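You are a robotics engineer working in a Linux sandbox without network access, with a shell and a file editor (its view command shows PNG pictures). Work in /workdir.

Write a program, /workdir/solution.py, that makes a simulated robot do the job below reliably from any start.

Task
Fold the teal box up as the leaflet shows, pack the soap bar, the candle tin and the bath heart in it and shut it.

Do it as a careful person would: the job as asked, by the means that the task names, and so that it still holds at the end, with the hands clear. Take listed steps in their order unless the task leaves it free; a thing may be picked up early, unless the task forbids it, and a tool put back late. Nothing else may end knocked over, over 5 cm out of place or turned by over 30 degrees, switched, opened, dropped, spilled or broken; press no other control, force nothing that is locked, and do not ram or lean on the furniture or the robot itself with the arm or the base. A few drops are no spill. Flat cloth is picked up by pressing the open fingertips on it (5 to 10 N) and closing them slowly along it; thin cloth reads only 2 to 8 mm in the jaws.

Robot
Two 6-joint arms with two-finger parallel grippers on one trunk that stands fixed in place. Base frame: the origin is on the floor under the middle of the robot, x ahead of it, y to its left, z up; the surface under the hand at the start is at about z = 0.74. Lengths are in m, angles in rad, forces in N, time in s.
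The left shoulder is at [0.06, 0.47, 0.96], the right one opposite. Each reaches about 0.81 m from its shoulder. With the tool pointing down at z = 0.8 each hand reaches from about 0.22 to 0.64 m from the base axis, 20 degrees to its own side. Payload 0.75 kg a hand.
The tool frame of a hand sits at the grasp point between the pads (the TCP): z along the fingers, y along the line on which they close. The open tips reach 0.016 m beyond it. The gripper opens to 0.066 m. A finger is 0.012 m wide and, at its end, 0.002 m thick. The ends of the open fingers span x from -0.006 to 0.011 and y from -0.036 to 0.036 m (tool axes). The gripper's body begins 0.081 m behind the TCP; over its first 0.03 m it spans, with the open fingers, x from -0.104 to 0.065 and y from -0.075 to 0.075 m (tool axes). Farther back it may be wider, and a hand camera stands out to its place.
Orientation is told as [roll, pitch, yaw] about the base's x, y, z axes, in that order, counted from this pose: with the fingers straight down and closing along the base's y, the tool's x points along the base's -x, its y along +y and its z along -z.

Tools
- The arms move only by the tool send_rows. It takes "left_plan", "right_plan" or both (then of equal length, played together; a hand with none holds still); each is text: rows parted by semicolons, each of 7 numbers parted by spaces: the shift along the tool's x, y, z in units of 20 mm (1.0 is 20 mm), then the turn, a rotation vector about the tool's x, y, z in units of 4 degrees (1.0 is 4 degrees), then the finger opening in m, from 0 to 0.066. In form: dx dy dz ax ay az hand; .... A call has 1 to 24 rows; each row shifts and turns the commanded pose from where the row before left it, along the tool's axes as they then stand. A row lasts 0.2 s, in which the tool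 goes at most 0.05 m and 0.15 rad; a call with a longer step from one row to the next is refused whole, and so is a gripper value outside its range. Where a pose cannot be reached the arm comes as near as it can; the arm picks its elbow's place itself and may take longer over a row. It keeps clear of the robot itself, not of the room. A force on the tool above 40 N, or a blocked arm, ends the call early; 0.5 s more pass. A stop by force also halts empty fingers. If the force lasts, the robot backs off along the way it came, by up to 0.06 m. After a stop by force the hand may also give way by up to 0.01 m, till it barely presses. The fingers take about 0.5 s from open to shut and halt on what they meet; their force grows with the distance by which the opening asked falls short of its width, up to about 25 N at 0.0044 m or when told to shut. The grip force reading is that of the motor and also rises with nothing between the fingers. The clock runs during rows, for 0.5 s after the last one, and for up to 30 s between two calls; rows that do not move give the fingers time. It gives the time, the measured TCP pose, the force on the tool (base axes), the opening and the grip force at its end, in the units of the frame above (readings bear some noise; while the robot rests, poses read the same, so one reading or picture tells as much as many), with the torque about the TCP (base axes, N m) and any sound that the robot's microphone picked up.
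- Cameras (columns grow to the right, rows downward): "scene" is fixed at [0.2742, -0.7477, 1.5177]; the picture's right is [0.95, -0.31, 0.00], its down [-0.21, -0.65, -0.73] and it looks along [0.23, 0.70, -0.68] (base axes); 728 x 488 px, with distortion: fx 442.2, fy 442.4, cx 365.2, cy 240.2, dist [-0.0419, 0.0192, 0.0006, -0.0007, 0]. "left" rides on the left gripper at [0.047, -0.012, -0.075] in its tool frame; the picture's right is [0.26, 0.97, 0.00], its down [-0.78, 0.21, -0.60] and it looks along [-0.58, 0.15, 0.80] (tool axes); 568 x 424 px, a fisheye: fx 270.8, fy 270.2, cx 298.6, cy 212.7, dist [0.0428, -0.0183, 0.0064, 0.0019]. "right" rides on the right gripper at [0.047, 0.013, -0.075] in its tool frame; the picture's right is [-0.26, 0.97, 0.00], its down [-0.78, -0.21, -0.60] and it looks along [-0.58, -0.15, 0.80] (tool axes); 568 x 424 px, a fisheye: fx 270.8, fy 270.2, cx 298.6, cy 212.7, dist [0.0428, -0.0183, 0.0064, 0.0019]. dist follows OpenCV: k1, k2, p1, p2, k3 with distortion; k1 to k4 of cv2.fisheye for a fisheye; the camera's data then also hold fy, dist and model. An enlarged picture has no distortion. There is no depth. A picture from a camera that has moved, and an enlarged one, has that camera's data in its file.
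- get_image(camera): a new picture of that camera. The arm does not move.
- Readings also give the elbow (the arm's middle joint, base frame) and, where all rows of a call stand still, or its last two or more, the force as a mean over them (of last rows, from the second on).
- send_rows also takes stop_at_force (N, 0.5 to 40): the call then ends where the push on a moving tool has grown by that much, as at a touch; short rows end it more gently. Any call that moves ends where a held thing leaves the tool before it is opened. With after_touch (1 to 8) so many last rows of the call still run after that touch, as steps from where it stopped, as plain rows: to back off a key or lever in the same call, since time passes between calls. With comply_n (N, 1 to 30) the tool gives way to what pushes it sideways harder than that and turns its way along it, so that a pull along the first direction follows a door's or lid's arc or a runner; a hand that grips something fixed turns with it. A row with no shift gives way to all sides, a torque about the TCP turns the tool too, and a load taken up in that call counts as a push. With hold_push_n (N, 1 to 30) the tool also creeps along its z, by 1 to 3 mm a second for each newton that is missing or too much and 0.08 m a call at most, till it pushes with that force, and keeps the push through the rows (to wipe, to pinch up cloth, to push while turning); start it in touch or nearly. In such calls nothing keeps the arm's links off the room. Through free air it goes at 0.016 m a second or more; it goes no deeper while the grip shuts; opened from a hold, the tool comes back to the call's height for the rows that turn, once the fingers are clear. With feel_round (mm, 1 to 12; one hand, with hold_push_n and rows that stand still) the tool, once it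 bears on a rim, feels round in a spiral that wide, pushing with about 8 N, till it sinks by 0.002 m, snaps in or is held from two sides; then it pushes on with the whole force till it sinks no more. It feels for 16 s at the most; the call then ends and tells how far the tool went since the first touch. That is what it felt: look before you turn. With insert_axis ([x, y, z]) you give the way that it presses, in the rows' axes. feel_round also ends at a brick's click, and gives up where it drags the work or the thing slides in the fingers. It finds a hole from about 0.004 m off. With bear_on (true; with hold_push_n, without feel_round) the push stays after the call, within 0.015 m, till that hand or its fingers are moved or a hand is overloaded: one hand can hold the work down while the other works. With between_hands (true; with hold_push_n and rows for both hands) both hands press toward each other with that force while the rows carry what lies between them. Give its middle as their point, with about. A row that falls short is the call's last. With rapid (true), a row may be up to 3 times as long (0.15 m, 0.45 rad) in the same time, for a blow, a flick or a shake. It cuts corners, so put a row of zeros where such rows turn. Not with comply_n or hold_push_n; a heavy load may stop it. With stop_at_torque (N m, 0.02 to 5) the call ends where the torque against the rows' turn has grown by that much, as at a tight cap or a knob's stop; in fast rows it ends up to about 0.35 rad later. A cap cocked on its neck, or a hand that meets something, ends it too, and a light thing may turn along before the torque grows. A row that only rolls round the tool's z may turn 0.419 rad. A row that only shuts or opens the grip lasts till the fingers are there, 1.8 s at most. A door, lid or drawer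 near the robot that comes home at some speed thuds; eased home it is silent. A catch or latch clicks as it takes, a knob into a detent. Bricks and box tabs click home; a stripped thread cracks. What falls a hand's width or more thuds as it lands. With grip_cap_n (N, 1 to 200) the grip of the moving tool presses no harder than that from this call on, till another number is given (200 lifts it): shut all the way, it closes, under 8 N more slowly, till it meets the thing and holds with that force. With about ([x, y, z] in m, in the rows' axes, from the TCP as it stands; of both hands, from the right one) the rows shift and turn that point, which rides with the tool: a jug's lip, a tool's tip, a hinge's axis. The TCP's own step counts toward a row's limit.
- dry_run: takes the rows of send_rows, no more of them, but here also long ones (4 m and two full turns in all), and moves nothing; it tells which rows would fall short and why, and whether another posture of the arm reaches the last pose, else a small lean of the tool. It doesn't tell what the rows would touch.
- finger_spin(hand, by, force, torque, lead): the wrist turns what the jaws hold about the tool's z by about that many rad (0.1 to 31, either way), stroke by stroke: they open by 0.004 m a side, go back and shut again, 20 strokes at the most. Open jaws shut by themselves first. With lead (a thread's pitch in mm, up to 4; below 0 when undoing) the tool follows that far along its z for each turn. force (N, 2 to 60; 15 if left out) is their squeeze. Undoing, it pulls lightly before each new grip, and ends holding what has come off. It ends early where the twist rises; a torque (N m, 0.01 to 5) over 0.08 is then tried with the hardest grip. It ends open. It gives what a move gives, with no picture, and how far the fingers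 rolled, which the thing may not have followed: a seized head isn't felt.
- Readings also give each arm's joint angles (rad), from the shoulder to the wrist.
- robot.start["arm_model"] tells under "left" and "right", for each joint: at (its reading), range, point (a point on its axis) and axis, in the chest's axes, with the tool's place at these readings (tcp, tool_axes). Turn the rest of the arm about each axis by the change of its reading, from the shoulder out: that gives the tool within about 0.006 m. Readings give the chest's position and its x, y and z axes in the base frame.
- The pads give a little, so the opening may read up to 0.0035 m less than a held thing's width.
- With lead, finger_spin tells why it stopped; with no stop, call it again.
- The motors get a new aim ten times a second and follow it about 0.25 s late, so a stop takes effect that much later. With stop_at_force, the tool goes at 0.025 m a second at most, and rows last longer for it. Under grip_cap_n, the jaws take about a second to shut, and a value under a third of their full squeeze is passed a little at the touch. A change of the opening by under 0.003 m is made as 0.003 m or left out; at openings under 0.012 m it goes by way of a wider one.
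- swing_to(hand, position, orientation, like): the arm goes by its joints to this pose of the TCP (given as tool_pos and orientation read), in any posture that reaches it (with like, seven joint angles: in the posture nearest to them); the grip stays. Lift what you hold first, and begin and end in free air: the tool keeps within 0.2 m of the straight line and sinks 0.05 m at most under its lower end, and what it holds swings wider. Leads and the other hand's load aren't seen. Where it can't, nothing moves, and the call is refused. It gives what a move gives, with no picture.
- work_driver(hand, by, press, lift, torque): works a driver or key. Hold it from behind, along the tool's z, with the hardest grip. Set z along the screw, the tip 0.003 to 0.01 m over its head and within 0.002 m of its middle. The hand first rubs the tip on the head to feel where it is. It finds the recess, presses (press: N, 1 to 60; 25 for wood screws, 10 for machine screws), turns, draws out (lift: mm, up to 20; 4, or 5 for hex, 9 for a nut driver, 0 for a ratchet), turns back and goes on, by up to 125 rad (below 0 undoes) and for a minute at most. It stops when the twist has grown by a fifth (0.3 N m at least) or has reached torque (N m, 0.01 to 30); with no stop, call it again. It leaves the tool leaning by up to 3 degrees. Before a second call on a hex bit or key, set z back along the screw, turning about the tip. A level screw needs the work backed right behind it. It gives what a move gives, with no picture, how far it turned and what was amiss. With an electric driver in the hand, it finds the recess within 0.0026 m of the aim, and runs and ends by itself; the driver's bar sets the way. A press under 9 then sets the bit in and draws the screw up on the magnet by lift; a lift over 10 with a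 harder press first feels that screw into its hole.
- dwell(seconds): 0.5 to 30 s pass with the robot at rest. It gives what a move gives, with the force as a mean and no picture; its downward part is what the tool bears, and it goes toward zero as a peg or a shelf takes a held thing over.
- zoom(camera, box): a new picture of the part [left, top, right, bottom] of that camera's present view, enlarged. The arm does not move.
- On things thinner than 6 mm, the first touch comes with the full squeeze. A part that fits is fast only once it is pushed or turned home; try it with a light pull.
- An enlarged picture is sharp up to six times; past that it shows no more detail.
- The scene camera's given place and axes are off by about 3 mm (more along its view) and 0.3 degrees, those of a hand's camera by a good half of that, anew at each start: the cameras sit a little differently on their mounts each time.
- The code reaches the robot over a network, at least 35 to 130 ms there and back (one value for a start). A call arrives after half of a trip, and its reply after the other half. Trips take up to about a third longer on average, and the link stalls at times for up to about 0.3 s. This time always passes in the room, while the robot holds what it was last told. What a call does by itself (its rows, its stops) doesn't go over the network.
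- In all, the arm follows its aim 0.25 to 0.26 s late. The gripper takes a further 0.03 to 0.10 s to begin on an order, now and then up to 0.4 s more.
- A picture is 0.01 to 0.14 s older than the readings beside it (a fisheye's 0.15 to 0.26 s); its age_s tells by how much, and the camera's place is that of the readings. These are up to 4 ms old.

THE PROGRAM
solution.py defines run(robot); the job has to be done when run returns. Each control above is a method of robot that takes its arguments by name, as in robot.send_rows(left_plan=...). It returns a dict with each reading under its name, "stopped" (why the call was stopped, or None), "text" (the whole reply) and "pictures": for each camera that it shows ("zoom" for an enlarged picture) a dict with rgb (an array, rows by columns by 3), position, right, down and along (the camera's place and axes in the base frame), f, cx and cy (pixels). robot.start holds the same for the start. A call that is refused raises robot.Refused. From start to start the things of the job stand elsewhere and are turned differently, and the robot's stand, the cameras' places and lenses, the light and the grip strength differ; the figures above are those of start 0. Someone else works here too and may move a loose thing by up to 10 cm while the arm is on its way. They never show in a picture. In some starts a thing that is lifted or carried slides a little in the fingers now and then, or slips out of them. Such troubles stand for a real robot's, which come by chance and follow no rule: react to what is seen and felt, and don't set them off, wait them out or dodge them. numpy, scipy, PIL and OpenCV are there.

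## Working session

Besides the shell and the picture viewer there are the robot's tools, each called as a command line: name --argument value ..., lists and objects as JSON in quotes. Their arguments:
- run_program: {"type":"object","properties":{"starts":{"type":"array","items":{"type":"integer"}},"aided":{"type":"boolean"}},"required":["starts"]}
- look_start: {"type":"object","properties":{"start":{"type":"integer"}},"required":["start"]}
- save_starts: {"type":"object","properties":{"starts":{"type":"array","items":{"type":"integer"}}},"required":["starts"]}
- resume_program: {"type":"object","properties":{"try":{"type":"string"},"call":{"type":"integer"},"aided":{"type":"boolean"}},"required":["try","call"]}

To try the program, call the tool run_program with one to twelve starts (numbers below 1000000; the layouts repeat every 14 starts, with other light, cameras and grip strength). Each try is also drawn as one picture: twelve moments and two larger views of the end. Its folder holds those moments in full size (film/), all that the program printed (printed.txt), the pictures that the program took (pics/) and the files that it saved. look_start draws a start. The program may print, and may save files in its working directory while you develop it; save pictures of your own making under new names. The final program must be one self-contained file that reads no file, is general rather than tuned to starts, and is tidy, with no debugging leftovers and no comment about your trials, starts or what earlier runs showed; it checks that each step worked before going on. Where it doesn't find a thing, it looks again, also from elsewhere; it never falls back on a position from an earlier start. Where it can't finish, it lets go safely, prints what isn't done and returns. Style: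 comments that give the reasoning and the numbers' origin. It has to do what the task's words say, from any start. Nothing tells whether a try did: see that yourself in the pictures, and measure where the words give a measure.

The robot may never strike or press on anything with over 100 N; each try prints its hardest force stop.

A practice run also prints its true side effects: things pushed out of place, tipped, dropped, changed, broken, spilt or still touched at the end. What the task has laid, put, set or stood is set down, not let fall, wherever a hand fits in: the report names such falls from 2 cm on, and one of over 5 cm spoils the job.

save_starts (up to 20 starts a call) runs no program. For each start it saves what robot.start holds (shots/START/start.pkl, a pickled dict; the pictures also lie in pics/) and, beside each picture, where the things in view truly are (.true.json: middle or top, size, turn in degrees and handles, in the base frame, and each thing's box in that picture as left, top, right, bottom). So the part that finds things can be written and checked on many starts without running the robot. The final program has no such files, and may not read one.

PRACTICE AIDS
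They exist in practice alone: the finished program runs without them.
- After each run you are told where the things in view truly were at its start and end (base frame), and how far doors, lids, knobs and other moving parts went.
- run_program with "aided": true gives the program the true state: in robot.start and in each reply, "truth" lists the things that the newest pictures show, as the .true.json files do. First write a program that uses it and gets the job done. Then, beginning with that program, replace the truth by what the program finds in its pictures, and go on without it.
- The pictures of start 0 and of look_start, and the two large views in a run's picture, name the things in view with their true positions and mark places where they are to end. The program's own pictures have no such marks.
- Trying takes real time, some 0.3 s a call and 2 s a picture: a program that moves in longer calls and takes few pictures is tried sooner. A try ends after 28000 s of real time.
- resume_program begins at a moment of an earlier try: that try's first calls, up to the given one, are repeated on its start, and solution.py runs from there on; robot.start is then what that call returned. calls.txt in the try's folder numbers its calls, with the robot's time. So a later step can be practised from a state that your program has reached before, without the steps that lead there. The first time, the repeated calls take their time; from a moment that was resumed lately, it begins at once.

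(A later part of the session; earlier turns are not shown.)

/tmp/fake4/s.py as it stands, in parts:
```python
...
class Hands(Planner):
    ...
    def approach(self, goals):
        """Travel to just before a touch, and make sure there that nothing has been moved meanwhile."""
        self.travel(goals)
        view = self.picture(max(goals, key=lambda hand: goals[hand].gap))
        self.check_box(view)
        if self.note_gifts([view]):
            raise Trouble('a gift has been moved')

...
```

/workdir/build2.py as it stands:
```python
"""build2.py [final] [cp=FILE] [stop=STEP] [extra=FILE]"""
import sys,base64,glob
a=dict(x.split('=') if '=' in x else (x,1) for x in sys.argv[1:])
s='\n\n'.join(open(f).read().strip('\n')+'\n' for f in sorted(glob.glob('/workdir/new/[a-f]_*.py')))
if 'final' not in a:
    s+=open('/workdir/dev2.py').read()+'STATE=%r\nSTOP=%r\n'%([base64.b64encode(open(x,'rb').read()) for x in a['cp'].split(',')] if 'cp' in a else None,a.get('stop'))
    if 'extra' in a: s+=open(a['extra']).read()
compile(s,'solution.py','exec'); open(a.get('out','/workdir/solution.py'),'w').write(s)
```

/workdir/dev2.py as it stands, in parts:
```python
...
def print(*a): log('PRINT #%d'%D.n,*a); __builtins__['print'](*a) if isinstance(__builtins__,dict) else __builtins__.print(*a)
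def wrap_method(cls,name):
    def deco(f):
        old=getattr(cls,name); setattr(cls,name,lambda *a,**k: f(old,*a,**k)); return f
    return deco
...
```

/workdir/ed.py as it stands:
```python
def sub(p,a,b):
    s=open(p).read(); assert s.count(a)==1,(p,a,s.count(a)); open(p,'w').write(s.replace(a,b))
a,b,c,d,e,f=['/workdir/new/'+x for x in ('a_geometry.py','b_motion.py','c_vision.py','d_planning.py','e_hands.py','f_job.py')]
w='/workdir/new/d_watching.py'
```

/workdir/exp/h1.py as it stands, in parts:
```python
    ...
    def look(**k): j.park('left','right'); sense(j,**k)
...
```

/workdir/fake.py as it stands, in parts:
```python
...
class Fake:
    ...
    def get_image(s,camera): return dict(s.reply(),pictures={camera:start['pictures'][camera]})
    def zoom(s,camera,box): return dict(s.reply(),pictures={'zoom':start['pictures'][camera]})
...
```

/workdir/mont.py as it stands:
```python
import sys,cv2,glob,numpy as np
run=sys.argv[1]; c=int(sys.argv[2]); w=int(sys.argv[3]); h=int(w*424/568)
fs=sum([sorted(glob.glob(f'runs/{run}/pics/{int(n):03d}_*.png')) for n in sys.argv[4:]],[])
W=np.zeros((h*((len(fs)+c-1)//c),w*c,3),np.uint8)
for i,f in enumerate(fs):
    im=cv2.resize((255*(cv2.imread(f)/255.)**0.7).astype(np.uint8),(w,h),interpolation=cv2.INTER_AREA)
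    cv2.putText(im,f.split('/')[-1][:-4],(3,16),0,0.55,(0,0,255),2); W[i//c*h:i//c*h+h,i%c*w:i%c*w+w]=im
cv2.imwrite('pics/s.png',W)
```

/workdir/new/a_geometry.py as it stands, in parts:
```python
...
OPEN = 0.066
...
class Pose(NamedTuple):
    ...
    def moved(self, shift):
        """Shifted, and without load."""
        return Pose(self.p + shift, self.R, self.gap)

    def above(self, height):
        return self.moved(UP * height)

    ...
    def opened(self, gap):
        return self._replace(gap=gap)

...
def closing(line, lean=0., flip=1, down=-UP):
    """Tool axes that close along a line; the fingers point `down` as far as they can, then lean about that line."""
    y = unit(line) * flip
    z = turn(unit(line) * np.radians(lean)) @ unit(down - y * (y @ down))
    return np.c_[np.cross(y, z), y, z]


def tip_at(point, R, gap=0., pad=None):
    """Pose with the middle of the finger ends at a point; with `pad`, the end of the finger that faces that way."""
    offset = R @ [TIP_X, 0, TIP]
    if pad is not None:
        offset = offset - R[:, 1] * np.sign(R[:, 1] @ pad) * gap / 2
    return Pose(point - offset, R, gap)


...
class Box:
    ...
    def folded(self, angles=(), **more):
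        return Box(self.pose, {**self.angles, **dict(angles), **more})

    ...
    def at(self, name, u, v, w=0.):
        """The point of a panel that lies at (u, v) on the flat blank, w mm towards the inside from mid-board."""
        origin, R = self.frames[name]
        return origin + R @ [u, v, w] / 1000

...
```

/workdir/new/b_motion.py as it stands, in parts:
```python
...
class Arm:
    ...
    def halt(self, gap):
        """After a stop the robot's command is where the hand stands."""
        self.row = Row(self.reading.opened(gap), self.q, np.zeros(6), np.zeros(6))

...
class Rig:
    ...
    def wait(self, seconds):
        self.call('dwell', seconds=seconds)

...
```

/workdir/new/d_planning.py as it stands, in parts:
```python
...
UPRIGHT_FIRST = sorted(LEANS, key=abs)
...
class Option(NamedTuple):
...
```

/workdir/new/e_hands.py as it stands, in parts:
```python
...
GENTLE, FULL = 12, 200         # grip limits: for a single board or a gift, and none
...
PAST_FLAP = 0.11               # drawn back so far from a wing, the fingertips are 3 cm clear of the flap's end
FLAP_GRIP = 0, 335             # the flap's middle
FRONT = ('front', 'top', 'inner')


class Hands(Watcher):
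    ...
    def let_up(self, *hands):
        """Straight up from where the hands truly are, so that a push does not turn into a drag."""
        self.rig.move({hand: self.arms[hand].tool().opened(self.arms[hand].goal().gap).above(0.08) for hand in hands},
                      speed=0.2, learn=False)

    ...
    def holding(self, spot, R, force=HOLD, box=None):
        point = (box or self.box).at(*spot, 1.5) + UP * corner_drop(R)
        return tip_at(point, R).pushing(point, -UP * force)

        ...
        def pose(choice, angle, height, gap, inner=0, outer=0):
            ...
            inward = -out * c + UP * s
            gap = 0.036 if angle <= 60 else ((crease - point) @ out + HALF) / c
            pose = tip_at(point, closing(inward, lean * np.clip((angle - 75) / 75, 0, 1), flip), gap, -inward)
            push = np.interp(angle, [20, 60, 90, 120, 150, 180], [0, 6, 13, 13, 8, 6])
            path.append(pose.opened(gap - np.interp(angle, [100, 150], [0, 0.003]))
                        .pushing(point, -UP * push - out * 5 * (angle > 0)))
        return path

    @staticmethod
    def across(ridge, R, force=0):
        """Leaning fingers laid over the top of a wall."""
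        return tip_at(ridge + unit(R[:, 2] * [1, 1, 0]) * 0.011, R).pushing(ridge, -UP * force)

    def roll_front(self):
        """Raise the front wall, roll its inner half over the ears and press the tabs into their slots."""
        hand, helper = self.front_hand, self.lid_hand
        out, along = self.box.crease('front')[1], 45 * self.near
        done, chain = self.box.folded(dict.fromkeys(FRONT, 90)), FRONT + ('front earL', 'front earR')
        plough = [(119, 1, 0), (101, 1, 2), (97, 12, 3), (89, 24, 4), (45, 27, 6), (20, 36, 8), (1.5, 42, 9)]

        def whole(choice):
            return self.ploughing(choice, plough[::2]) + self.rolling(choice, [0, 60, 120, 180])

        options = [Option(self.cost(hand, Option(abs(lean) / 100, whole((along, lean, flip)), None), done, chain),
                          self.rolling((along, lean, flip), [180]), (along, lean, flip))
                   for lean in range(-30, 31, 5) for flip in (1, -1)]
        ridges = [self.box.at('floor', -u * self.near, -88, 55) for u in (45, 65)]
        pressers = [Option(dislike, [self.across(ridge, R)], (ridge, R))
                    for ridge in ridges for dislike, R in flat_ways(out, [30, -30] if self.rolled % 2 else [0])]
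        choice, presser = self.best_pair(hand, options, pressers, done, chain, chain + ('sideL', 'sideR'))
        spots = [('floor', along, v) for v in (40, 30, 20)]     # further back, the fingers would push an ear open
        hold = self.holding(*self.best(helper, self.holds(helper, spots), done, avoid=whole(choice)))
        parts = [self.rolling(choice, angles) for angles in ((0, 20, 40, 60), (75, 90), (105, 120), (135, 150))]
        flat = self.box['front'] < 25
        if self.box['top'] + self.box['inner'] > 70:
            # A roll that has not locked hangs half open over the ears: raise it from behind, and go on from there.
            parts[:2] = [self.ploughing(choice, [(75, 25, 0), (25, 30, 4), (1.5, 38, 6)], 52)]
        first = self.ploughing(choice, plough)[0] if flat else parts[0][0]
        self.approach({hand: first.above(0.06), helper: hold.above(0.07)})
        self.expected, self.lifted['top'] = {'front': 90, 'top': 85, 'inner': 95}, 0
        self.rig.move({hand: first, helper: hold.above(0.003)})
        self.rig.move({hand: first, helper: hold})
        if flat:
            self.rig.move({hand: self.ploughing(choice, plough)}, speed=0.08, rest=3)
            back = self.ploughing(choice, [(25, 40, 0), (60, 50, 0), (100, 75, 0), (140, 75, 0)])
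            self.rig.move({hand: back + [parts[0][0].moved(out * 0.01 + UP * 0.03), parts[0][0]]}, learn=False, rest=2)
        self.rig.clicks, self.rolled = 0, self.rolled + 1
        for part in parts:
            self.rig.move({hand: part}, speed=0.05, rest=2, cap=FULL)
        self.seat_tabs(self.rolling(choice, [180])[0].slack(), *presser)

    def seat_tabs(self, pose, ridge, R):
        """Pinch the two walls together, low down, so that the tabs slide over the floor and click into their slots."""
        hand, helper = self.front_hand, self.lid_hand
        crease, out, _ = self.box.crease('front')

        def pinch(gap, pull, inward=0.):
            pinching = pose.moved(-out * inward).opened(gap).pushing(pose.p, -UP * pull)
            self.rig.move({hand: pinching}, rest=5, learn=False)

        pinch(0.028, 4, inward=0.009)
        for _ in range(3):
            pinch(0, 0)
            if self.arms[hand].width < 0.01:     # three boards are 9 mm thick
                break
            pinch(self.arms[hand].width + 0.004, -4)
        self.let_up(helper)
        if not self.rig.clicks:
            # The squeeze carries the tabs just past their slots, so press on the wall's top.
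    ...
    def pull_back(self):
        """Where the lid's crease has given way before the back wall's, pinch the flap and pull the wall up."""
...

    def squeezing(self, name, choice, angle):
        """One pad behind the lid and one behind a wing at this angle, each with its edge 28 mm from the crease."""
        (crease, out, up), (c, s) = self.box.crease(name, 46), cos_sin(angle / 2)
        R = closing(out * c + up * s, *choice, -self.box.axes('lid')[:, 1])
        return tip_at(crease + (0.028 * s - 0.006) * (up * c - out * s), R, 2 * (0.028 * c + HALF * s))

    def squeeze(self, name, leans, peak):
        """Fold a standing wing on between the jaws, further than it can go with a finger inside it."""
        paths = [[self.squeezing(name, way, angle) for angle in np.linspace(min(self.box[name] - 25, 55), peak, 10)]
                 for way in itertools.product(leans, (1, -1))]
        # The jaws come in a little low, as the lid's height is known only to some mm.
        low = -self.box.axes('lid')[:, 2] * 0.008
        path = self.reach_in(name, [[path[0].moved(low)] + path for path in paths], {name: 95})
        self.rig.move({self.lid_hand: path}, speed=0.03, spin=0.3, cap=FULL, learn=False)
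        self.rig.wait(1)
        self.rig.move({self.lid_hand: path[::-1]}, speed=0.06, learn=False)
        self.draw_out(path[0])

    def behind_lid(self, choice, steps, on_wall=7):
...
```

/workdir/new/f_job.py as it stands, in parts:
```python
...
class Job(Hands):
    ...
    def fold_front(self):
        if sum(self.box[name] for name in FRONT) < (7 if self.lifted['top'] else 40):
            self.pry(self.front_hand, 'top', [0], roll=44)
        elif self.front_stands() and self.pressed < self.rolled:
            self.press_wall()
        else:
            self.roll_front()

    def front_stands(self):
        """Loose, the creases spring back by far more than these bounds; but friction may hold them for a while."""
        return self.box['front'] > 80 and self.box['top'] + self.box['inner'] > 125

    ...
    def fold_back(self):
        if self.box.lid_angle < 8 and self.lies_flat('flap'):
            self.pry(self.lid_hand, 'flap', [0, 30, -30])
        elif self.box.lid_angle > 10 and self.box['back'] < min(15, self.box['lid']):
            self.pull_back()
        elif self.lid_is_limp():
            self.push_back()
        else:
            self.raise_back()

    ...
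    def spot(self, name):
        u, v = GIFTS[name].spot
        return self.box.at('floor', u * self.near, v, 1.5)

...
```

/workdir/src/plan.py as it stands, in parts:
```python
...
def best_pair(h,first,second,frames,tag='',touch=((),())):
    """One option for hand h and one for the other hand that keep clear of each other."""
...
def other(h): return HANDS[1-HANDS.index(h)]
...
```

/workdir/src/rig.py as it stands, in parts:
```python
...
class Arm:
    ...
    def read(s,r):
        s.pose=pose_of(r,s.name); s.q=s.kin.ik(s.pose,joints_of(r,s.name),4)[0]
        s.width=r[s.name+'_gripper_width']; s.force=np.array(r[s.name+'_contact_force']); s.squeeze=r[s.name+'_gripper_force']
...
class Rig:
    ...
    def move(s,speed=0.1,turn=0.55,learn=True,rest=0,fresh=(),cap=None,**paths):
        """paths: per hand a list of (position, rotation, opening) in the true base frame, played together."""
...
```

```bash
cd /workdir && cat > /tmp/e.py <<'EOF'
from ed import *
s=open(e).read()
i=s.index("    @staticmethod\n    def pinching("); j=s.index("    def squeezing(")
new='''    @staticmethod
    def pinching(name, spot, choice, boxes):
        """The open jaws round a spot of a panel of each of these boxes, coming in from the blank's nearer end."""
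        return [tip_at(box.at(name, *spot), closing(axes[:, 2], *choice, -axes[:, 1] * np.sign(spot[1])), 0.044)
                for box in boxes for axes in [box.axes(name)]]

    def reach_in(self, hand, name, paths, expected):
        """Hold the tray, and slide the open jaws over the blank's end to the start of the best of some paths."""
        helper, options = other(hand), [Option(0.025 * k, path, path) for k, path in enumerate(paths)]
        holds = self.holds(helper, [('floor', 0, v) for v in (0, -30, 30)])
        path, held = self.best_pair(hand, options, holds, None, (name, 'lid', 'flap'))
        hold = self.holding(*held)
        self.approach({hand: path[0].moved(-path[0].R[:, 2] * PAST_FLAP), helper: hold.above(0.08)})
        self.expected = expected
        self.rig.move({hand: path[0], helper: hold.above(0.003)})
        self.rig.move({hand: path[0], helper: hold})
        return path

    def draw_out(self, hand, pose):
        self.rig.move({hand: pose}, rest=3, learn=False)
        self.rig.move({hand: pose.moved(-pose.R[:, 2] * PAST_FLAP)}, learn=False)
        self.let_up(other(hand))

    def swing(self, hand, there, seconds, back):
        """Close the jaws, take the board along a path, hold it there, bring it back and let go."""
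        self.rig.move({hand: there[0].opened(0)}, rest=5, cap=FULL, learn=False)
        self.rig.move({hand: [pose.opened(0) for pose in there]}, learn=False)
        self.rig.wait(seconds)
        self.rig.move({hand: [pose.opened(0) for pose in back]}, learn=False)
        self.draw_out(hand, back[-1].opened(0.03))

    def pull_up(self, hand, name, spot, **creases):
        """Where the next crease has given way before a wall's own, pinch the board's end and pull the wall up.

        For each crease on the way, `creases` holds the angle to go to and the one at which it then comes to rest.
        """
        now, (peak, rest) = [self.box[crease] for crease in creases], zip(*creases.values())
        steps = [dict(zip(creases, step)) for step in (*np.linspace(now, peak, 10), *np.linspace(peak, rest, 6))]
        boxes = [self.box.folded(step) for step in steps]
        paths = [self.pinching(name, spot, way, boxes) for way in itertools.product(UPRIGHT_FIRST, (1, -1))]
        path = self.reach_in(hand, name, paths, {name: self.box[name], **steps[-1]})
        self.swing(hand, path[:10], 4, path[10:])

    def bend(self, name, spot, leans, peak, rest, seconds):
        """Pinch a wing or the flap and turn it, since a push would only swing the raised lid."""
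        hand, angles = self.lid_hand, np.linspace(self.box[name], peak, 12)
        boxes = [self.box.folded({name: angle}) for angle in angles]
        paths = [self.pinching(name, spot, way, boxes) for way in itertools.product(leans, (1, -1))]
        # In turning a wing, the inner finger presses the pried flap straight again.
        path = self.reach_in(hand, name, paths, {'flap': 0, name: rest})
        self.swing(hand, path, seconds, [pose for pose, angle in zip(path, angles) if angle > rest - 6][::-1])

'''
open(e,'w').write(s[:i]+new+s[j:])
sub(e, """        low = -self.box.axes('lid')[:, 2] * 0.008
        path = self.reach_in(name, [[path[0].moved(low)] + path for path in paths], {name: 95})
        self.rig.move({self.lid_hand: path}, speed=0.03, spin=0.3, cap=FULL, learn=False)
        self.rig.wait(1)
        self.rig.move({self.lid_hand: path[::-1]}, speed=0.06, learn=False)
        self.draw_out(path[0])
""", """        hand, low = self.lid_hand, -self.box.axes('lid')[:, 2] * 0.008
        path = self.reach_in(hand, name, [[path[0].moved(low)] + path for path in paths], {name: 95})
        self.rig.move({hand: path}, speed=0.03, spin=0.3, cap=FULL, learn=False)
        self.rig.wait(1)
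        self.rig.move({hand: path[::-1]}, speed=0.06, learn=False)
        self.draw_out(hand, path[0])
""")
sub(e, """FLAP_GRIP = 0, 335             # the flap's middle
""", """FLAP_GRIP = 0, 335             # the flap's middle
INNER_GRIP = 0, -173           # the inner front wall's middle
""")
sub(f, """            self.pull_back()
""", """            self.pull_up(self.lid_hand, 'flap', FLAP_GRIP, back=(75, 20), lid=(5, 23))
""")
sub(f, """        elif self.front_stands() and self.pressed < self.rolled:
""", """        elif self.box['front'] < 20 and self.box['top'] + self.box['inner'] > 45:
            self.pull_up(self.front_hand, 'inner', INNER_GRIP, front=(90, 45), top=(0, 5), inner=(0, 25))
        elif self.front_stands() and self.pressed < self.rolled:
""")
EOF
PYTHONPATH=.:$PYTHONPATH python3 /tmp/e.py; awk 'length>120' new/*.py; grep -n get_image runs/100_start239/calls.txt | awk '$1+0>265' | cut -d: -f1 | tr '\n' ' '
cat > exp/k7.py <<'EOF'
@wrap_method(Job,'attempt')
def _(old,self,action,*a):
    if self.count['roll the front wall']>LIMIT: raise SystemExit
    old(self,action,*a)
LIMIT=4
def patch(job):
    job.count.clear(); job.lifted['top']=0; job.rolled=1
    for a in job.arms.values(): a.read(job.rig.robot.start); a.halt(OPEN)
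    job.expected={'front':90,'top':85,'inner':95}; job.look()
EOF
python3 build2.py cp=runs/101_start239/cp0260.pkl stop="roll the front wall" extra=exp/k7.py
```

```text
266 305 306 309 346 347 350 389 390 393 430 431 434 472 473 476 514 515 518 556 557 560 598 599 601 608 609 612 651 652 655 692 693 
```

resume_program --try "100_start239" --call 306 --aided true

```text
start 239: the program ran to its end; ended at 788 s after 68 calls; force stops 0; side effects: none; picture: runs/106_start239/film.png
truly, at the start (base frame, m): teal box middle [0.387, 0.161, 0.741], turned -168.0 degrees; soap bar middle [0.552, 0.415, 0.752], turned 126.0 degrees; teal box inside top [0.387, 0.16, 0.743], turned -168.0 degrees; candle tin middle [0.442, -0.313, 0.753], turned 90.0 degrees; bath heart middle [0.461, 0.416, 0.751], turned -27.0 degrees; teal box right back ear middle [0.302, 0.024, 0.741], turned to 0.0 degrees (shut 90.0, open 0.0); teal box right lid wing middle [0.337, -0.088, 0.741], turned to 0.0 degrees (shut 90.0, open 0.0); teal box back wall middle [0.412, 0.047, 0.741], turned to -0.0 degrees (shut 90.0, open 0.0); teal box right side middle [0.277, 0.138, 0.741], turned to 0.0 degrees (shut 90.0, open 0.0); teal box lid middle [0.436, -0.063, 0.741], turned to 0.0 degrees (shut 90.0, open 0.0); teal box lid flap middle [0.459, -0.167, 0.741], turned to 0.0 degrees (shut 90.0, open 0.0); teal box left back ear middle [0.521, 0.071, 0.741], turned to 0.0 degrees (shut 90.0, open 0.0); teal box left lid wing middle [0.536, -0.044, 0.741], turned to 0.0 degrees (shut 90.0, open 0.0); teal box right front ear middle [0.253, 0.252, 0.741], turned to -0.0 degrees (shut 90.0, open 0.0); teal box inner wall middle [0.35, 0.332, 0.741], turned to 0.0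 degrees (shut 90.0, open 0.0); teal box left side middle [0.497, 0.185, 0.741], turned to 0.0 degrees (shut 90.0, open 0.0)
truly, at the end (base frame, m): teal box middle [0.387, 0.003, 0.742], turned 179.0 degrees; soap bar middle [0.552, 0.415, 0.752], turned 126.0 degrees; teal box inside top [0.387, 0.001, 0.743], turned 179.0 degrees; candle tin middle [0.56, -0.363, 0.753], turned 90.0 degrees; bath heart middle [0.455, 0.463, 0.751], turned -27.0 degrees; teal box wall top middle [0.388, 0.092, 0.793], turned to 86.2 degrees (shut 90.0, open 0.0); teal box front wall middle [0.388, 0.095, 0.767], turned to 89.4 degrees (shut 90.0, open 0.0); teal box inner wall middle [0.388, 0.088, 0.768], turned to 93.0 degrees (shut 90.0, open 0.0); teal box lid middle [0.384, -0.226, 0.741], turned to 0.1 degrees (shut 90.0, open 0.0); teal box lid flap middle [0.383, -0.334, 0.742], turned to 0.2 degrees (shut 90.0, open 0.0); teal box right lid wing middle [0.282, -0.228, 0.742], turned to 0.1 degrees (shut 90.0, open 0.0); teal box left lid wing middle [0.486, -0.231, 0.742], turned to 0.1 degrees (shut 90.0, open 0.0); teal box right back ear middle [0.327, -0.084, 0.768], turned to 90.1 degrees (shut 90.0, open 0.0); teal box back wall middle [0.386, -0.114, 0.742], turned to -0.1 degrees (shut 90.0, open 0.0); teal box right side middle [0.3, 0.004, 0.767], turned to 89.1 degrees (shut 90.0, open 0.0); teal box left back ear middle [0.444, -0.085, 0.767], turned to 90.4 degrees (shut 90.0, open 0.0)
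truly, parts that move: teal box right back ear turns from 90 (shut) to 0 (open) degrees: 0 at the start, 0 to 92.3 on the way, 90.1 at the end; teal box right lid wing turns from 90 (shut) to 0 (open) degrees: 0 at the start, 0 to 0.1 on the way, 0.1 at the end; teal box back wall turns from 90 (shut) to 0 (open) degrees: -0 at the start, -0.7 to 0.1 on the way, -0.1 at the end; teal box right side turns from 90 (shut) to 0 (open) degrees: 0 at the start, 0 to 89.1 on the way, 89.1 at the end; teal box lid turns from 90 (shut) to 0 (open) degrees: 0 at the start, 0 to 0.1 on the way, 0.1 at the end; teal box lid flap turns from 90 (shut) to 0 (open) degrees: 0 at the start, 0 to 0.2 on the way, 0.2 at the end; teal box left back ear turns from 90 (shut) to 0 (open) degrees: 0 at the start, 0 to 90.5 on the way, 90.4 at the end; teal box left lid wing turns from 90 (shut) to 0 (open) degrees: 0 at the start, 0 to 0.1 on the way, 0.1 at the end
```

```bash
cd /workdir && cut -c1-190 runs/106_start239/moves.txt | head -40; cat runs/106_start239/log.txt
```

```text
#261 travel:1322 | l uvz [  37 -209  250] err [ 2 -2  6] F [ 0  1 -1] w 65.9 sq 0 | r uvz [ 41 286 245] err [ 0 -3  1] F [-2 -1 -1] w 64.0 sq 0 front 0 top 12 inner 60
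==   look #263 636s (397,1,-180.0) w0.002 e(1,-1,0.7) front -1/0 top 30/12 inner 41/60 soap(551,417)e3 candle(565,-361)e5 bath(455,467)e4
== #263 roll the front wall fold_front
==    plan reach_in:1893 l other_arm=0.09
#265 travel:1322 | l uvz [  -1 -191  138] err [ 1 -2  8] F [0 0 1] w 45.1 sq 0 | r uvz [-4  2 82] err [ 3 -1 -2] F [-2 -4  0] w 0.0 sq 26
   #266 wrongness 0.000 approach:1483
#267 reach_in:1897 | l uvz [  -3 -155   33] err [ 2 -1  6] F [-2  2  2] w 45.1 sq 0 | r uvz [0 0 7] err [0 0 0] F [-1 -3  0] w 0.0 sq 25 inner 60 front 0 top 12
#268 reach_in:1898 | l uvz [  -1 -155   30] err [ 1 -2  3] F [-1  0  1] w 45.1 sq 0 | r uvz [-1  3  1] err [ 1 -3 -2] F [-5 -4 29] w 0.0 sq 26 inner 60 front 0 top 12
#269 swing:1908 | l uvz [  -1 -159   26] err [1 3 0] F [1 3 6] w 1.9 sq 33 inner 61 front -0 top 10
#270 swing:1909 | l uvz [  1 -92  84] err [-1  1  1] F [-5  5  8] w 1.9 sq 33 inner -6 front 90 top 8
#272 swing:1911 | l uvz [   0 -143   64] err [ 1  4 -2] F [1 2 4] w 1.9 sq 33 inner 24 front 40 top 12
#273 draw_out:1902 | l uvz [   0 -138   66] err [0 0 1] F [-1  1  0] w 30.0 sq 0 inner 25 front 40 top 12
#274 draw_out:1903 | l uvz [   1 -168  166] err [-1  1 -6] F [ 0 -1 -1] w 30.0 sq 0 inner 25 front 40 top 12
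#275 let_up:1520 | r uvz [-5  5 76] err [ 4 -1 -5] F [ 0  0 -2] w 0.0 sq 26 inner 25 front 40 top 12
#276 park:1329 | r uvz [-4  6 84] err [ 2 -2 -7] F [ 3  4 -1] w 0.0 sq 26 inner 25 front 40 top 12
#278 travel:1322 | l uvz [  38 -212  238] err [-1  0 -6] F [ 4 -2  1] w 65.9 sq 0 | r uvz [ 39 282 245] err [-2  1  1] F [3 2 1] w 64.4 sq 0 inner 25 front 40 top 12
==   look #280 678s (395,-4,-180.0) w0.000 e(1,-1,0.5) front 41/40 top 5/12 inner 28/25
   cpu 3.5
== #280 roll the front wall fold_front
   plan roll_front:1768 l other_arm=0.12
==    plan roll_front:1768 r shoulder=0.08
#282 travel:1322 | l uvz [  46 -180  101] err [-1  1  1] F [0 0 2] w 35.9 sq 0 | r uvz [43 39 73] err [ 2  1 -1] F [-2 -2  1] w 0.0 sq 26
   #283 wrongness 0.000 approach:1483
#284 roll_front:1779 | l uvz [  43 -177   42] err [ 2 -2  2] F [-1  1  0] w 35.9 sq 0 | r uvz [47 42  7] err [-2 -2  0] F [0 0 1] w 0.0 sq 26 front 40 top 12 inner 25
#285 roll_front:1780 | l uvz [  45 -179   41] err [0 0 0] F [0 0 1] w 35.9 sq 0 | r uvz [47 43  2] err [-2 -2 -2] F [-5 -6 27] w 0.0 sq 25 front 40 top 12 inner 25
#286 roll_front:1787 | l uvz [ 47 -90  48] err [-2  0 -4] F [-3  4  6] w 35.9 sq 1 front 90 top 26 inner 58
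#287 roll_front:1787 | l uvz [ 49 -84  44] err [-4  2 -7] F [ 2 -1  5] w 26.6 sq 1 front 90 top 30 inner 89
#288 roll_front:1787 | l uvz [ 52 -85  33] err [ -6   3 -12] F [-1  2  5] w 22.2 sq 2 front 89 top 29 inner 118
#289 roll_front:1787 | l uvz [ 50 -83  18] err [-5  3 -8] F [-4  6  7] w 24.1 sq 5 front 90 top 28 inner 129
#290 pinch:1797 | l uvz [ 47 -82   5] err [-2  2 -3] F [-3  3  7] w 27.0 sq 4 front 90 top 26 inner 130
#291 pinch:1797 | l uvz [ 47 -91   5] err [-2  2 -3] F [-2 -1  0] w 8.5 sq 33 front 91 top 57 inner 122
#292 let_up:1520 | r uvz [43 45 78] err [ 3 -2 -4] F [ 0  0 -1] w 0.0 sq 26 front 90 top 58 inner 121
#294 travel:1322 | r uvz [-48 -52  80] err [ 6 -2 -1] F [-2 -3  2] w 0.0 sq 26 front 90 top 59 inner 120
#295 seat_tabs:1812 | r uvz [ -44 -102   63] err [ 2 -1 -2] F [-4 -3  1] w 0.0 sq 26 front 90 top 59 inner 120
#296 seat_tabs:1818 | r uvz [ -43 -104   56] err [1 0 0] F [-4 -4 18] w 0.0 sq 26 front 90 top 59 inner 120
#297 pinch:1797 | l uvz [ 43 -92   7] err [ 2  4 -2] F [-1  2 -1] w 13.3 sq 1 front 90 top 70 inner 106
#298 seat_tabs:1818 | r uvz [ -44 -105   56] err [2 2 0] F [1 1 1] w 0.0 sq 25 front 90 top 64 inner 111
#299 pinch:1797 | l uvz [ 44 -92   6] err [ 1  4 -3] F [ 1 -2 -1] w 13.7 sq 1 front 90 top 63 inner 112
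#300 seat_tabs:1818 | r uvz [ -43 -104   55] err [ 1  0 -1] F [ 3  3 12] w 0.0 sq 25 front 90 top 68 inner 107
#301 pinch:1797 | l uvz [ 44 -93   6] err [ 1  4 -3] F [0 1 0] w 8.1 sq 33 front 90 top 70 inner 110
  look #263 636s (397,1,-180.0) w0.002 e(1,-1,0.7) front -1/0 top 30/12 inner 41/60 soap(551,417)e3 candle(565,-361)e5 bath(455,467)e4
#263 roll the front wall fold_front
   plan reach_in:1893 l other_arm=0.09
  look #280 678s (395,-4,-180.0) w0.000 e(1,-1,0.5) front 41/40 top 5/12 inner 28/25
#280 roll the front wall fold_front
   plan roll_front:1768 r shoulder=0.08
  look #320 771s (395,-8,-180.5) w0.000 e(1,-2,0.6) front 91/90 top 85/73 inner 95/105
#320 roll the front wall fold_front
  look #328 788s (388,2,-180.0) w0.000 e(1,-1,0.7) front 90/89 top 91/86 inner 90/93
stopped on purpose
end #328 788 s {'roll the front wall': 3}
```

```bash
cd /workdir && grep -c . runs/100_start241/calls.txt; grep -v "s send_rows$\|s get_image$\|s dwell$" runs/100_start241/calls.txt; grep click runs/106_start239/moves.txt; awk '{printf "%s%s ", ($4=="get_image"?"I":($4=="dwell"?"D":"")), ($4=="send_rows"?".":$1)}' runs/100_start241/calls.txt | sed 's/\. /./g'
```

```text
491
   #324 heard: click, click
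..I3 I4 I5 .I7 I8 .I10 I11 .I13 I14 .I16 I17 ..I20 I21 .I23 I24 .I26 I27 .I29 ...........I41 ..I44 I45 ..I48 .......I56 I57 .I59 ......I66 I67 .I69 ........I78 I79 ..I82 .....D88 .....I94 I95 .I97 ......I104 I105 .I107 ........I116 I117 .I119 ........I128 I129 .I131 ........I140 I141 ..I144 ......D151 .....I157 I158 ..I161 ..........I172 I173 ..I176 ..........I187 I188 ..I191 ..........I202 I203 ..I206 ..........I217 I218 .I220 .........I230 I231 ..I234 ...............I250 I251 ..I254 .......I262 I263 ..I266 ..................I285 I286 .I288 .........I298 I299 .I301 .....D307 .....I313 I314 .I316 I317 .I319 ....D324 ......I331 I332 .I334 I335 ..I338 ...D342 .......I350 I351 .I353 ....D358 ......I365 I366 .I368 I369 .I371 ......D378 ......I385 I386 .I388 ....D393 ......I400 I401 .I403 I404 .I406 .........I416 .....I422 .I424 I425 .I427 .......I435 .....I441 .I443 I444 .I446 .......I454 ....I459 .I461 I462 .I464 ....................D485 ....I490 I491 
```

View /workdir/runs/100_start241/film.png

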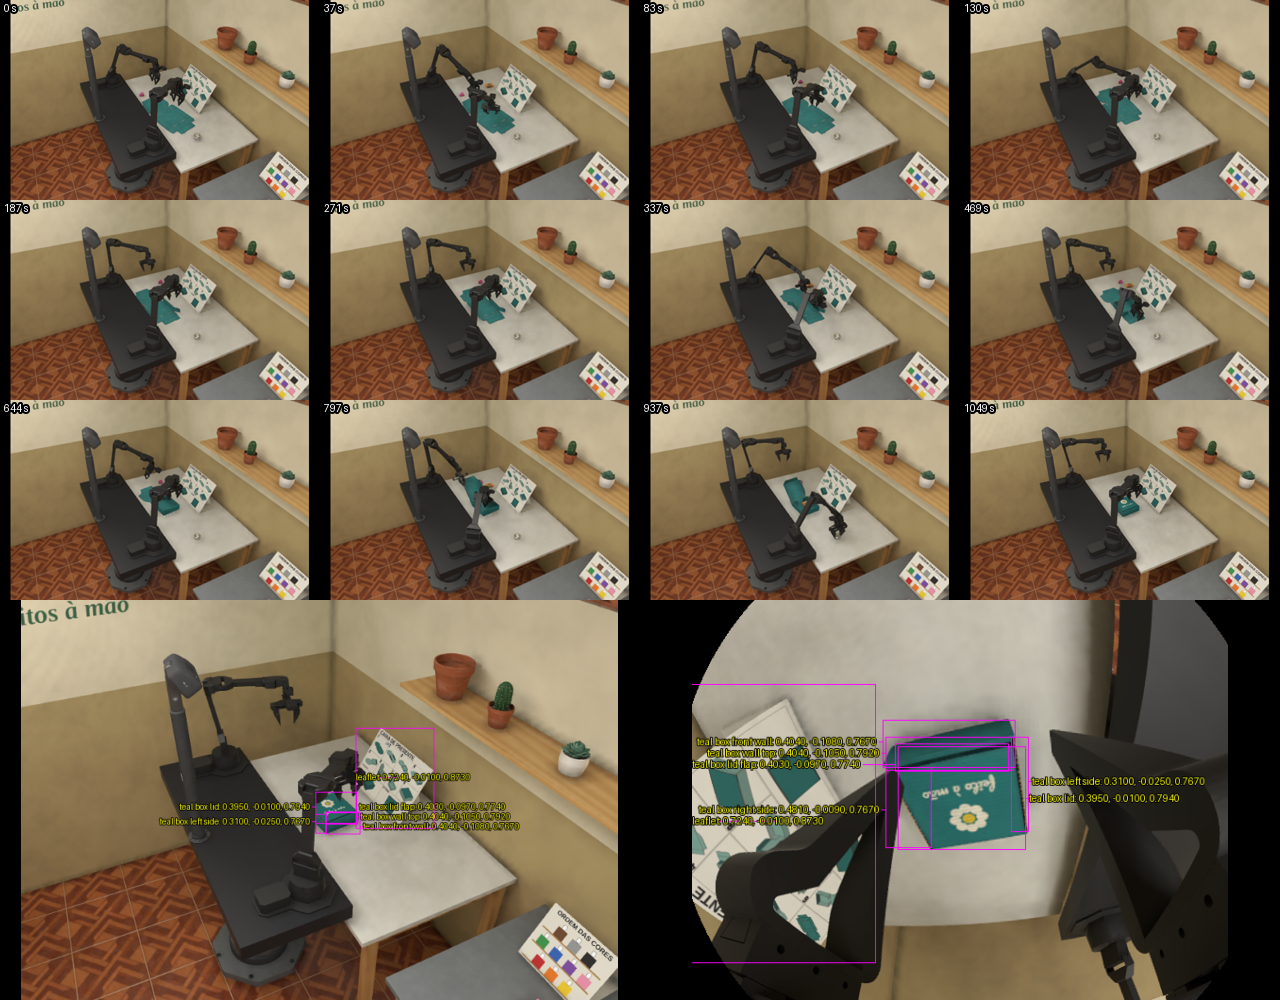

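```bash
cd /workdir && awk 'NR>=232 && NR<=286 {printf "%s:%.1f%s ", $1, $2-p, ($4=="get_image"?"I":"")} {p=$2}' runs/100_start241/calls.txt; echo; echo; awk 'NR>=57 && NR<=142 {printf "%s:%.1f%s ", $1, $2-p, ($4=="get_image"?"I":"")} {p=$2}' runs/100_start241/calls.txt; echo; sed -n 1,207p new/b_motion.py
```

```text
232:6.5 233:3.8 234:0.1I 235:1.9 236:1.4 237:3.7 238:3.8 239:3.5 240:1.9 241:2.7 242:1.8 243:2.0 244:1.2 245:1.2 246:1.5 247:0.8 248:4.4 249:3.8 250:0.1I 251:0.1I 252:11.4 253:3.8 254:0.1I 255:2.0 256:1.0 257:4.8 258:1.3 259:1.0 260:3.9 261:3.2 262:0.1I 263:0.2I 264:6.7 265:4.9 266:0.1I 267:1.9 268:1.5 269:3.0 270:2.4 271:1.8 272:2.1 273:1.8 274:1.4 275:5.1 276:5.1 277:1.4 278:2.6 279:1.9 280:1.2 281:1.4 282:1.0 283:3.4 284:3.0 285:0.1I 286:0.2I 

57:0.1I 58:7.5 59:0.1I 60:2.0 61:1.0 62:1.7 63:1.2 64:0.8 65:4.6 66:0.1I 67:0.2I 68:4.7 69:0.1I 70:2.2 71:0.8 72:0.8 73:1.4 74:2.1 75:4.3 76:2.0 77:3.2 78:0.2I 79:0.1I 80:6.7 81:4.6 82:0.1I 83:2.2 84:1.4 85:3.7 86:1.0 87:1.0 88:4.6 89:2.8 90:1.4 91:0.8 92:4.9 93:4.6 94:0.1I 95:0.2I 96:7.7 97:0.1I 98:2.1 99:1.0 100:2.4 101:1.2 102:0.9 103:4.2 104:0.1I 105:0.2I 106:4.6 107:0.1I 108:2.1 109:0.8 110:0.8 111:1.4 112:1.6 113:4.2 114:2.1 115:2.8 116:0.1I 117:0.2I 118:4.7 119:0.1I 120:2.0 121:0.9 122:0.8 123:1.4 124:1.6 125:4.7 126:2.1 127:3.2 128:0.1I 129:0.2I 130:4.5 131:0.1I 132:2.0 133:0.8 134:0.9 135:1.4 136:1.6 137:4.2 138:2.1 139:3.0 140:0.1I 141:0.2I 142:7.0 
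# ---------------------------------------------------------------- the arms

JOINTS = [0, 1, 3, 4, 5, 6]     # the third of the seven joint readings never moves
# Measured on the arms: how far each joint stops short of its aim by friction, and its stiffness in N m / rad.
FRICTION = np.radians([0.30, 0.55, 0.50, 0.20, 0.15, 0.30])
STIFFNESS = np.array([78., 240, 245, 42, 75, 20])


class Chain:
    """Kinematics of one arm, from robot.start['arm_model']."""

    def __init__(self, start, hand):
        model, axes, chest = start['arm_model'][hand], np.array(start['chest axes']), np.array(start['chest position'])
        self.zero, self.limits = np.array(model['at'])[JOINTS], np.array(model['range'])[JOINTS]
        self.points = np.array(model['point'])[JOINTS] @ axes + chest
        self.axes = np.array([unit(axis) for axis in np.array(model['axis'])[JOINTS] @ axes])
        left, _, right = np.linalg.svd((np.array(model['tool_axes']) @ axes).T)
        self.tool = Pose(np.array(model['tcp']) @ axes + chest, left @ right)

    def forward(self, q):
        """The tool's pose and its Jacobian."""
        R, shift, points, axes = np.eye(3), np.zeros(3), [], []
        for point, axis, angle in zip(self.points, self.axes, q - self.zero):
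            points.append(R @ point + shift)
            axes.append(R @ axis)
            step = turn(axis * angle)
            shift, R = shift + R @ (point - step @ point), R @ step
        pose = Pose(R @ self.tool.p + shift, R @ self.tool.R)
        return pose, np.vstack([np.cross(axes, pose.p - points).T, np.transpose(axes)])

    def pose(self, q):
        return self.forward(q)[0]

    def inverse(self, goal, q, rounds=30):
        """Joint angles near q for a pose, and what is left of the error (a radian counts as the hand's 0.2 m)."""
        for _ in range(rounds):
            pose, J = self.forward(q)
            error = np.r_[goal.p - pose.p, 0.2 * turn_of(goal.R @ pose.R.T)]
            if np.linalg.norm(error) < 2e-5:
                break
            J[3:] *= 0.2
            step = np.linalg.solve(J.T @ J + 1e-5 * np.eye(6), J.T @ error)
            q = np.clip(q + step * min(1, 0.4 / np.abs(step).max()), *self.limits.T)
        return q, np.linalg.norm(error)


class Row(NamedTuple):
    command: Pose          # what the robot is told, in the frame of its own readings
    aim: np.ndarray        # the joint readings that this should lead to
    sense: np.ndarray      # the way each joint last turned
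    load: np.ndarray


class Arm:
    """One arm's readings, and what is known of their errors."""

    def __init__(self, start, hand):
        self.hand, self.chain = hand, Chain(start, hand)
        self.offset = np.zeros(6)     # true joint angles minus their readings
        self.mount = np.zeros(6)      # shift and turn of the camera on the hand
        self.sag = np.zeros(6)        # how far the joints have lately come to rest short of their command
        self.read(start)
        self.halt(OPEN)

    def read(self, reply):
        def get(name):
            return np.array(reply[f'{self.hand}_{name}'], float)
        self.reading = Pose(get('tool_pos'), Rotation.from_euler('xyz', get('orientation')).as_matrix() @ HANGING)
        # The pose is told more finely than the joint angles, so it is used to refine them.
        self.q = self.chain.inverse(self.reading, get('joint angles')[JOINTS], 4)[0]
        self.width, self.squeeze, self.force = float(get('gripper_width')), get('gripper_force'), get('contact_force')

    def halt(self, gap):
        """After a stop the robot's command is where the hand stands."""
        self.row = Row(self.reading.opened(gap), self.q, np.zeros(6), np.zeros(6))

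    def tool(self):
        """Where the hand truly is."""
        return self.chain.pose(self.q + self.offset).opened(self.width)

    def goal(self):
        """Where it was last sent."""
        return self.chain.pose(self.row.aim + self.offset)._replace(gap=self.row.command.gap, load=self.row.load)

    def nearest_to(self, pose):
        """About as near to a pose close by as the joints allow."""
        return self.chain.pose(self.chain.inverse(pose, self.q + self.offset, 2)[0]).opened(pose.gap)

    def lag(self):
        """How far the hand has stayed behind its goal, against the way that it pushes."""
        return (self.goal().p - self.tool().p) @ unit(self.row.load[:3])

    def tip(self, pad=None):
        tool = self.tool()
        return tool.p - tip_at(np.zeros(3), tool.R, tool.gap, pad).p

    def rows(self, poses):
        """Commands that lead the soft joints by their sag, by their friction and by what the wanted push bends."""
        aim, sense, rows = self.row.aim, self.row.sense, []
        resting = aim if self.row.load.any() else self.q
        for pose in poses:
            true, error = self.chain.inverse(pose, aim + self.offset)
            if error > 0.004:
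                raise Trouble(f'the {self.hand} hand cannot reach its goal')
            aim = true - self.offset
            moving = np.abs(aim - resting) > 0.0006
            sense, resting = np.where(moving, np.sign(aim - resting), sense), np.where(moving, aim, resting)
            lead = self.sag + FRICTION * sense + self.chain.forward(true)[1].T @ pose.load / STIFFNESS
            rows.append(Row(self.chain.pose(aim + lead).opened(np.clip(pose.gap, 0, OPEN)), aim, sense, pose.load))
        return rows

    def plan_text(self, rows):
        lines = []
        for a, b in zip([self.row] + rows, rows):
            a, b = a.command, b.command
            numbers = np.r_[a.R.T @ (b.p - a.p) / 0.02, np.degrees(turn_of(a.R.T @ b.R)) / 4, b.gap]
            lines.append(' '.join(f'{x:.5f}' for x in numbers))
        return '; '.join(lines)


def pieces_needed(pairs, metres, radians):
    """Into how many steps the longest of some moves has to be cut; a push grows by 6 N a step at most."""
    sizes = [max(np.r_[np.divide(a.apart(b), (metres, radians)), np.linalg.norm(b.load[:3] - a.load[:3]) / 6])
             for a, b in pairs]
    return max(1, int(np.ceil(max(sizes))))


class Rig:
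    """The robot, addressed in the true base frame."""

    def __init__(self, robot):
        self.robot = robot
        self.arms = {hand: Arm(robot.start, hand) for hand in HANDS}
        self.scene_error = np.zeros(6)
        self.clicks = 0

    def call(self, tool, **arguments):
        try:
            reply = getattr(self.robot, tool)(**arguments)
        except self.robot.Refused as refusal:
            raise Trouble(f'{tool} was refused: {refusal}') from refusal
        self.clicks += sum(line.count('click') for line in reply['text'].split('\n') if line.startswith('heard'))
        if tool != 'get_image':
            for arm in self.arms.values():
                arm.read(reply)
        return reply

    def wait(self, seconds):
        self.call('dwell', seconds=seconds)

    def move(self, paths, speed=0.1, spin=0.55, rest=0, learn=True, cap=None, carrying=False):
        """Play a pose or a list of poses for each hand, together, then `rest` rows that stand still.

        A hand that is left out keeps its push. With `learn`, hands that end free and unloaded update their sag.
        """
        paths = {**{hand: arm.goal() for hand, arm in self.arms.items() if arm.row.load.any()}, **paths}
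        paths = {hand: [path] if isinstance(path, Pose) else path for hand, path in paths.items()}
        poses = {hand: [self.arms[hand].goal()] for hand in paths}
        for leg in range(max(map(len, paths.values()))):
            ends = {hand: (poses[hand][-1], path[min(leg, len(path) - 1)]) for hand, path in paths.items()}
            count = pieces_needed(ends.values(), speed * 0.2, spin * 0.2)
            for hand, (a, b) in ends.items():
                poses[hand] += [a.towards(b, (k + 1) / count) for k in range(count)]
        arms = [self.arms[hand] for hand in paths]
        todo = list(zip(*(arm.rows(poses[arm.hand][1:] + poses[arm.hand][-1:] * rest) for arm in arms)))
        while todo:
            before = [arm.q for arm in arms]
            todo = self.send(arms, todo, cap, carrying)
        for arm, q in zip(arms, before):
            blocked = arm.goal().apart(arm.tool())[0] > 0.02
            if learn and not blocked and not arm.row.load.any():
                # A joint that hardly moved may just be stuck in its friction, so its error counts less.
                gain = np.where(np.abs(arm.q - q) > 0.002, 0.6, 0.4)
                arm.sag = np.clip(arm.sag + gain * (arm.row.aim - arm.q), -0.03, 0.03)

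    def send(self, arms, todo, cap, carrying):
        """Send as many of the rows as one call takes; gives back the others."""
        split, last = [], [arm.row for arm in arms]
        for rows in todo:
            # The lead jumps where a joint turns round, which may take a row over its limits of 0.05 m and 0.15 rad.
            count = pieces_needed([(a.command, b.command) for a, b in zip(last, rows)], 0.048, 0.145)
            split += [[b._replace(command=a.command.towards(b.command, (k + 1) / count).opened(b.command.gap))
                       for a, b in zip(last, rows)] for k in range(count)]
            last = rows
        size = int(np.ceil(len(split) / np.ceil(len(split) / 24)))
        plans = {f'{arm.hand}_plan': arm.plan_text(list(rows)) for arm, rows in zip(arms, zip(*split[:size]))}
        reply = self.call('send_rows', **plans, **({'grip_cap_n': cap} if cap else {}))
        for arm, row in zip(arms, split[size - 1]):
            arm.row = row
        stop = reply['stopped'] or ('a pose is out of reach' if 'out of reach' in reply['text'] else None)
        if not stop:
            return split[size:]
        where = re.search(r'row (\d+)', stop)
        if 'left the tool' in stop and where and not carrying:
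            # Card that slides off a finger stops the call like a lost load; go on from that row.
            for arm in self.arms.values():
                arm.row = arm.row._replace(command=arm.reading.opened(arm.row.command.gap))
            return split[min(int(where.group(1)), size - 1):]
        for arm in self.arms.values():
            arm.halt(arm.row.command.gap if carrying else arm.width)
        raise Trouble(stop)

    def picture(self, name):
        picture = self.call('get_image', camera=name)['pictures'][name]
        return View(name, picture, self.arms.get(name)).posed(self)
```

```bash
cd /workdir && cat > solution.py <<'EOF'
def run(robot):
    s=robot.start
    print(s['stopped'])
    for h in ('left','right'): print(h,*[s[h+'_'+k] for k in ('tool_pos','orientation','contact_force','joint angles','gripper_width')])
    for c in ('left','right'): robot.get_image(camera=c)
    robot.zoom(camera='scene',box=[200,120,520,340])
    raise SystemExit
EOF
```

```text
(no output)
```

resume_program --try "100_start241" --call 244

```text
start 241: the program ran to its end; ended at 522 s after 3 calls; force stops 1, the hardest at 40 N; side effects: flat box is still touched; flat box front is still touched; flat box inner is still touched; picture: runs/107_start241/film.png
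truly, at the start (base frame, m): teal box middle [0.386, -0.167, 0.741], turned 14.0 degrees; soap bar middle [0.598, 0.287, 0.752], turned -10.0 degrees; teal box inside top [0.385, -0.166, 0.743], turned 14.0 degrees; candle tin middle [0.446, -0.468, 0.753], turned 71.0 degrees; bath heart middle [0.282, 0.26, 0.751], turned 35.0 degrees; teal box lid middle [0.329, 0.055, 0.741], turned to 0.0 degrees (shut 90.0, open 0.0); teal box lid flap middle [0.302, 0.159, 0.741], turned to 0.0 degrees (shut 90.0, open 0.0); teal box front wall middle [0.415, -0.281, 0.741], turned to -0.0 degrees (shut 90.0, open 0.0); teal box right lid wing middle [0.427, 0.083, 0.741], turned to 0.0 degrees (shut 90.0, open 0.0); teal box left front ear middle [0.306, -0.309, 0.741], turned to -0.0 degrees (shut 90.0, open 0.0); teal box wall top middle [0.422, -0.309, 0.741], turned to -0.0 degrees (shut 90.0, open 0.0); teal box inner wall middle [0.429, -0.336, 0.741], turned to 0.0 degrees (shut 90.0, open 0.0); teal box left lid wing middle [0.229, 0.033, 0.741], turned to 0.0 degrees (shut 90.0, open 0.0); teal box left side middle [0.277, -0.195, 0.741], turned to 0.0 degrees (shut 90.0, open 0.0); teal box back wall middle [0.357, -0.054, 0.741], turned to -0.0 degrees (shut 90.0, open 0.0); teal box right front ear middle [0.523, -0.253, 0.741], turned to -0.0 degrees (shut 90.0, open 0.0)
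truly, at the end (base frame, m): teal box middle [0.398, -0.011, 0.742], turned 3.0 degrees; soap bar middle [0.598, 0.287, 0.752], turned -10.0 degrees; teal box inside top [0.398, -0.01, 0.744], turned 3.0 degrees; candle tin middle [0.446, -0.468, 0.753], turned 71.0 degrees; bath heart middle [0.549, 0.387, 0.751], turned 35.0 degrees; teal box left front ear middle [0.347, -0.103, 0.767], turned to 89.6 degrees (shut 90.0, open 0.0); teal box left back ear middle [0.336, 0.072, 0.768], turned to 91.8 degrees (shut 90.0, open 0.0); teal box front wall middle [0.404, -0.103, 0.767], turned to 90.0 degrees (shut 90.0, open 0.0); teal box inner wall middle [0.403, -0.096, 0.77], turned to 109.7 degrees (shut 90.0, open 0.0); teal box left side middle [0.312, -0.016, 0.768], turned to 90.3 degrees (shut 90.0, open 0.0); teal box wall top middle [0.404, -0.1, 0.794], turned to 70.4 degrees (shut 90.0, open 0.0); teal box back wall middle [0.392, 0.106, 0.742], turned to -0.6 degrees (shut 90.0, open 0.0); teal box right back ear middle [0.45, 0.08, 0.767], turned to 89.9 degrees (shut 90.0, open 0.0); teal box right side middle [0.484, -0.006, 0.768], turned to 91.5 degrees (shut 90.0, open 0.0); teal box lid middle [0.385, 0.218, 0.742], turned to 0.0 degrees (shut 90.0, open 0.0); teal box left lid wing middle [0.283, 0.215, 0.742], turned to 0.1 degrees (shut 90.0, open 0.0)
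truly, parts that move: teal box lid turns from 90 (shut) to 0 (open) degrees: 0 at the start, -0.2 to 0 on the way, 0 at the end; teal box lid flap turns from 90 (shut) to 0 (open) degrees: 0 at the start, 0 to 0.1 on the way, 0.1 at the end; teal box front wall turns from 90 (shut) to 0 (open) degrees: -0 at the start, -0.1 to 90.8 on the way, 90 at the end; teal box right lid wing turns from 90 (shut) to 0 (open) degrees: 0 at the start, 0 to 0.1 on the way, 0.1 at the end; teal box left front ear turns from 90 (shut) to 0 (open) degrees: -0 at the start, -73.3 to 172 on the way, 89.6 at the end; teal box wall top turns from 90 (shut) to 0 (open) degrees: -0 at the start, -0.4 to 97.6 on the way, 70.4 at the end; teal box inner wall turns from 90 (shut) to 0 (open) degrees: 0 at the start, -0.3 to 109.9 on the way, 109.7 at the end; teal box left lid wing turns from 90 (shut) to 0 (open) degrees: 0 at the start, 0 to 0.1 on the way, 0.1 at the end
stopped in row 3 (left hand): the force on the tool passed its limit at 40 N (the readings are from after the stop); the commanded pose is now the measured one
left [0.3541, 0.0249, 0.757] [-0.169, -0.031, 0.539] [-0.3, -0.7, -0.3] [0.997, 0.792, 0.0, 1.398, -0.033, 0.78, 1.553] 0.0
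right [0.3487, -0.0998, 0.7677] [0.052, -0.356, -0.021] [-1.3, -1.8, 0.7] [1.026, 0.599, 0.0, 1.794, -0.522, 0.583, 1.452] 0.0084
```

```bash
cd /workdir && cp final_100.py solution.py; ls runs/107_start241/pics | tail -6; python3 mont.py 107_start241 3 520 $(ls runs/107_start241/pics/*.png | tail -3 | sed 's/.*\///; s/_.*//')
```

```text
287_left.json
287_left.png
288_right.json
288_right.png
289_zoom.json
289_zoom.png
```

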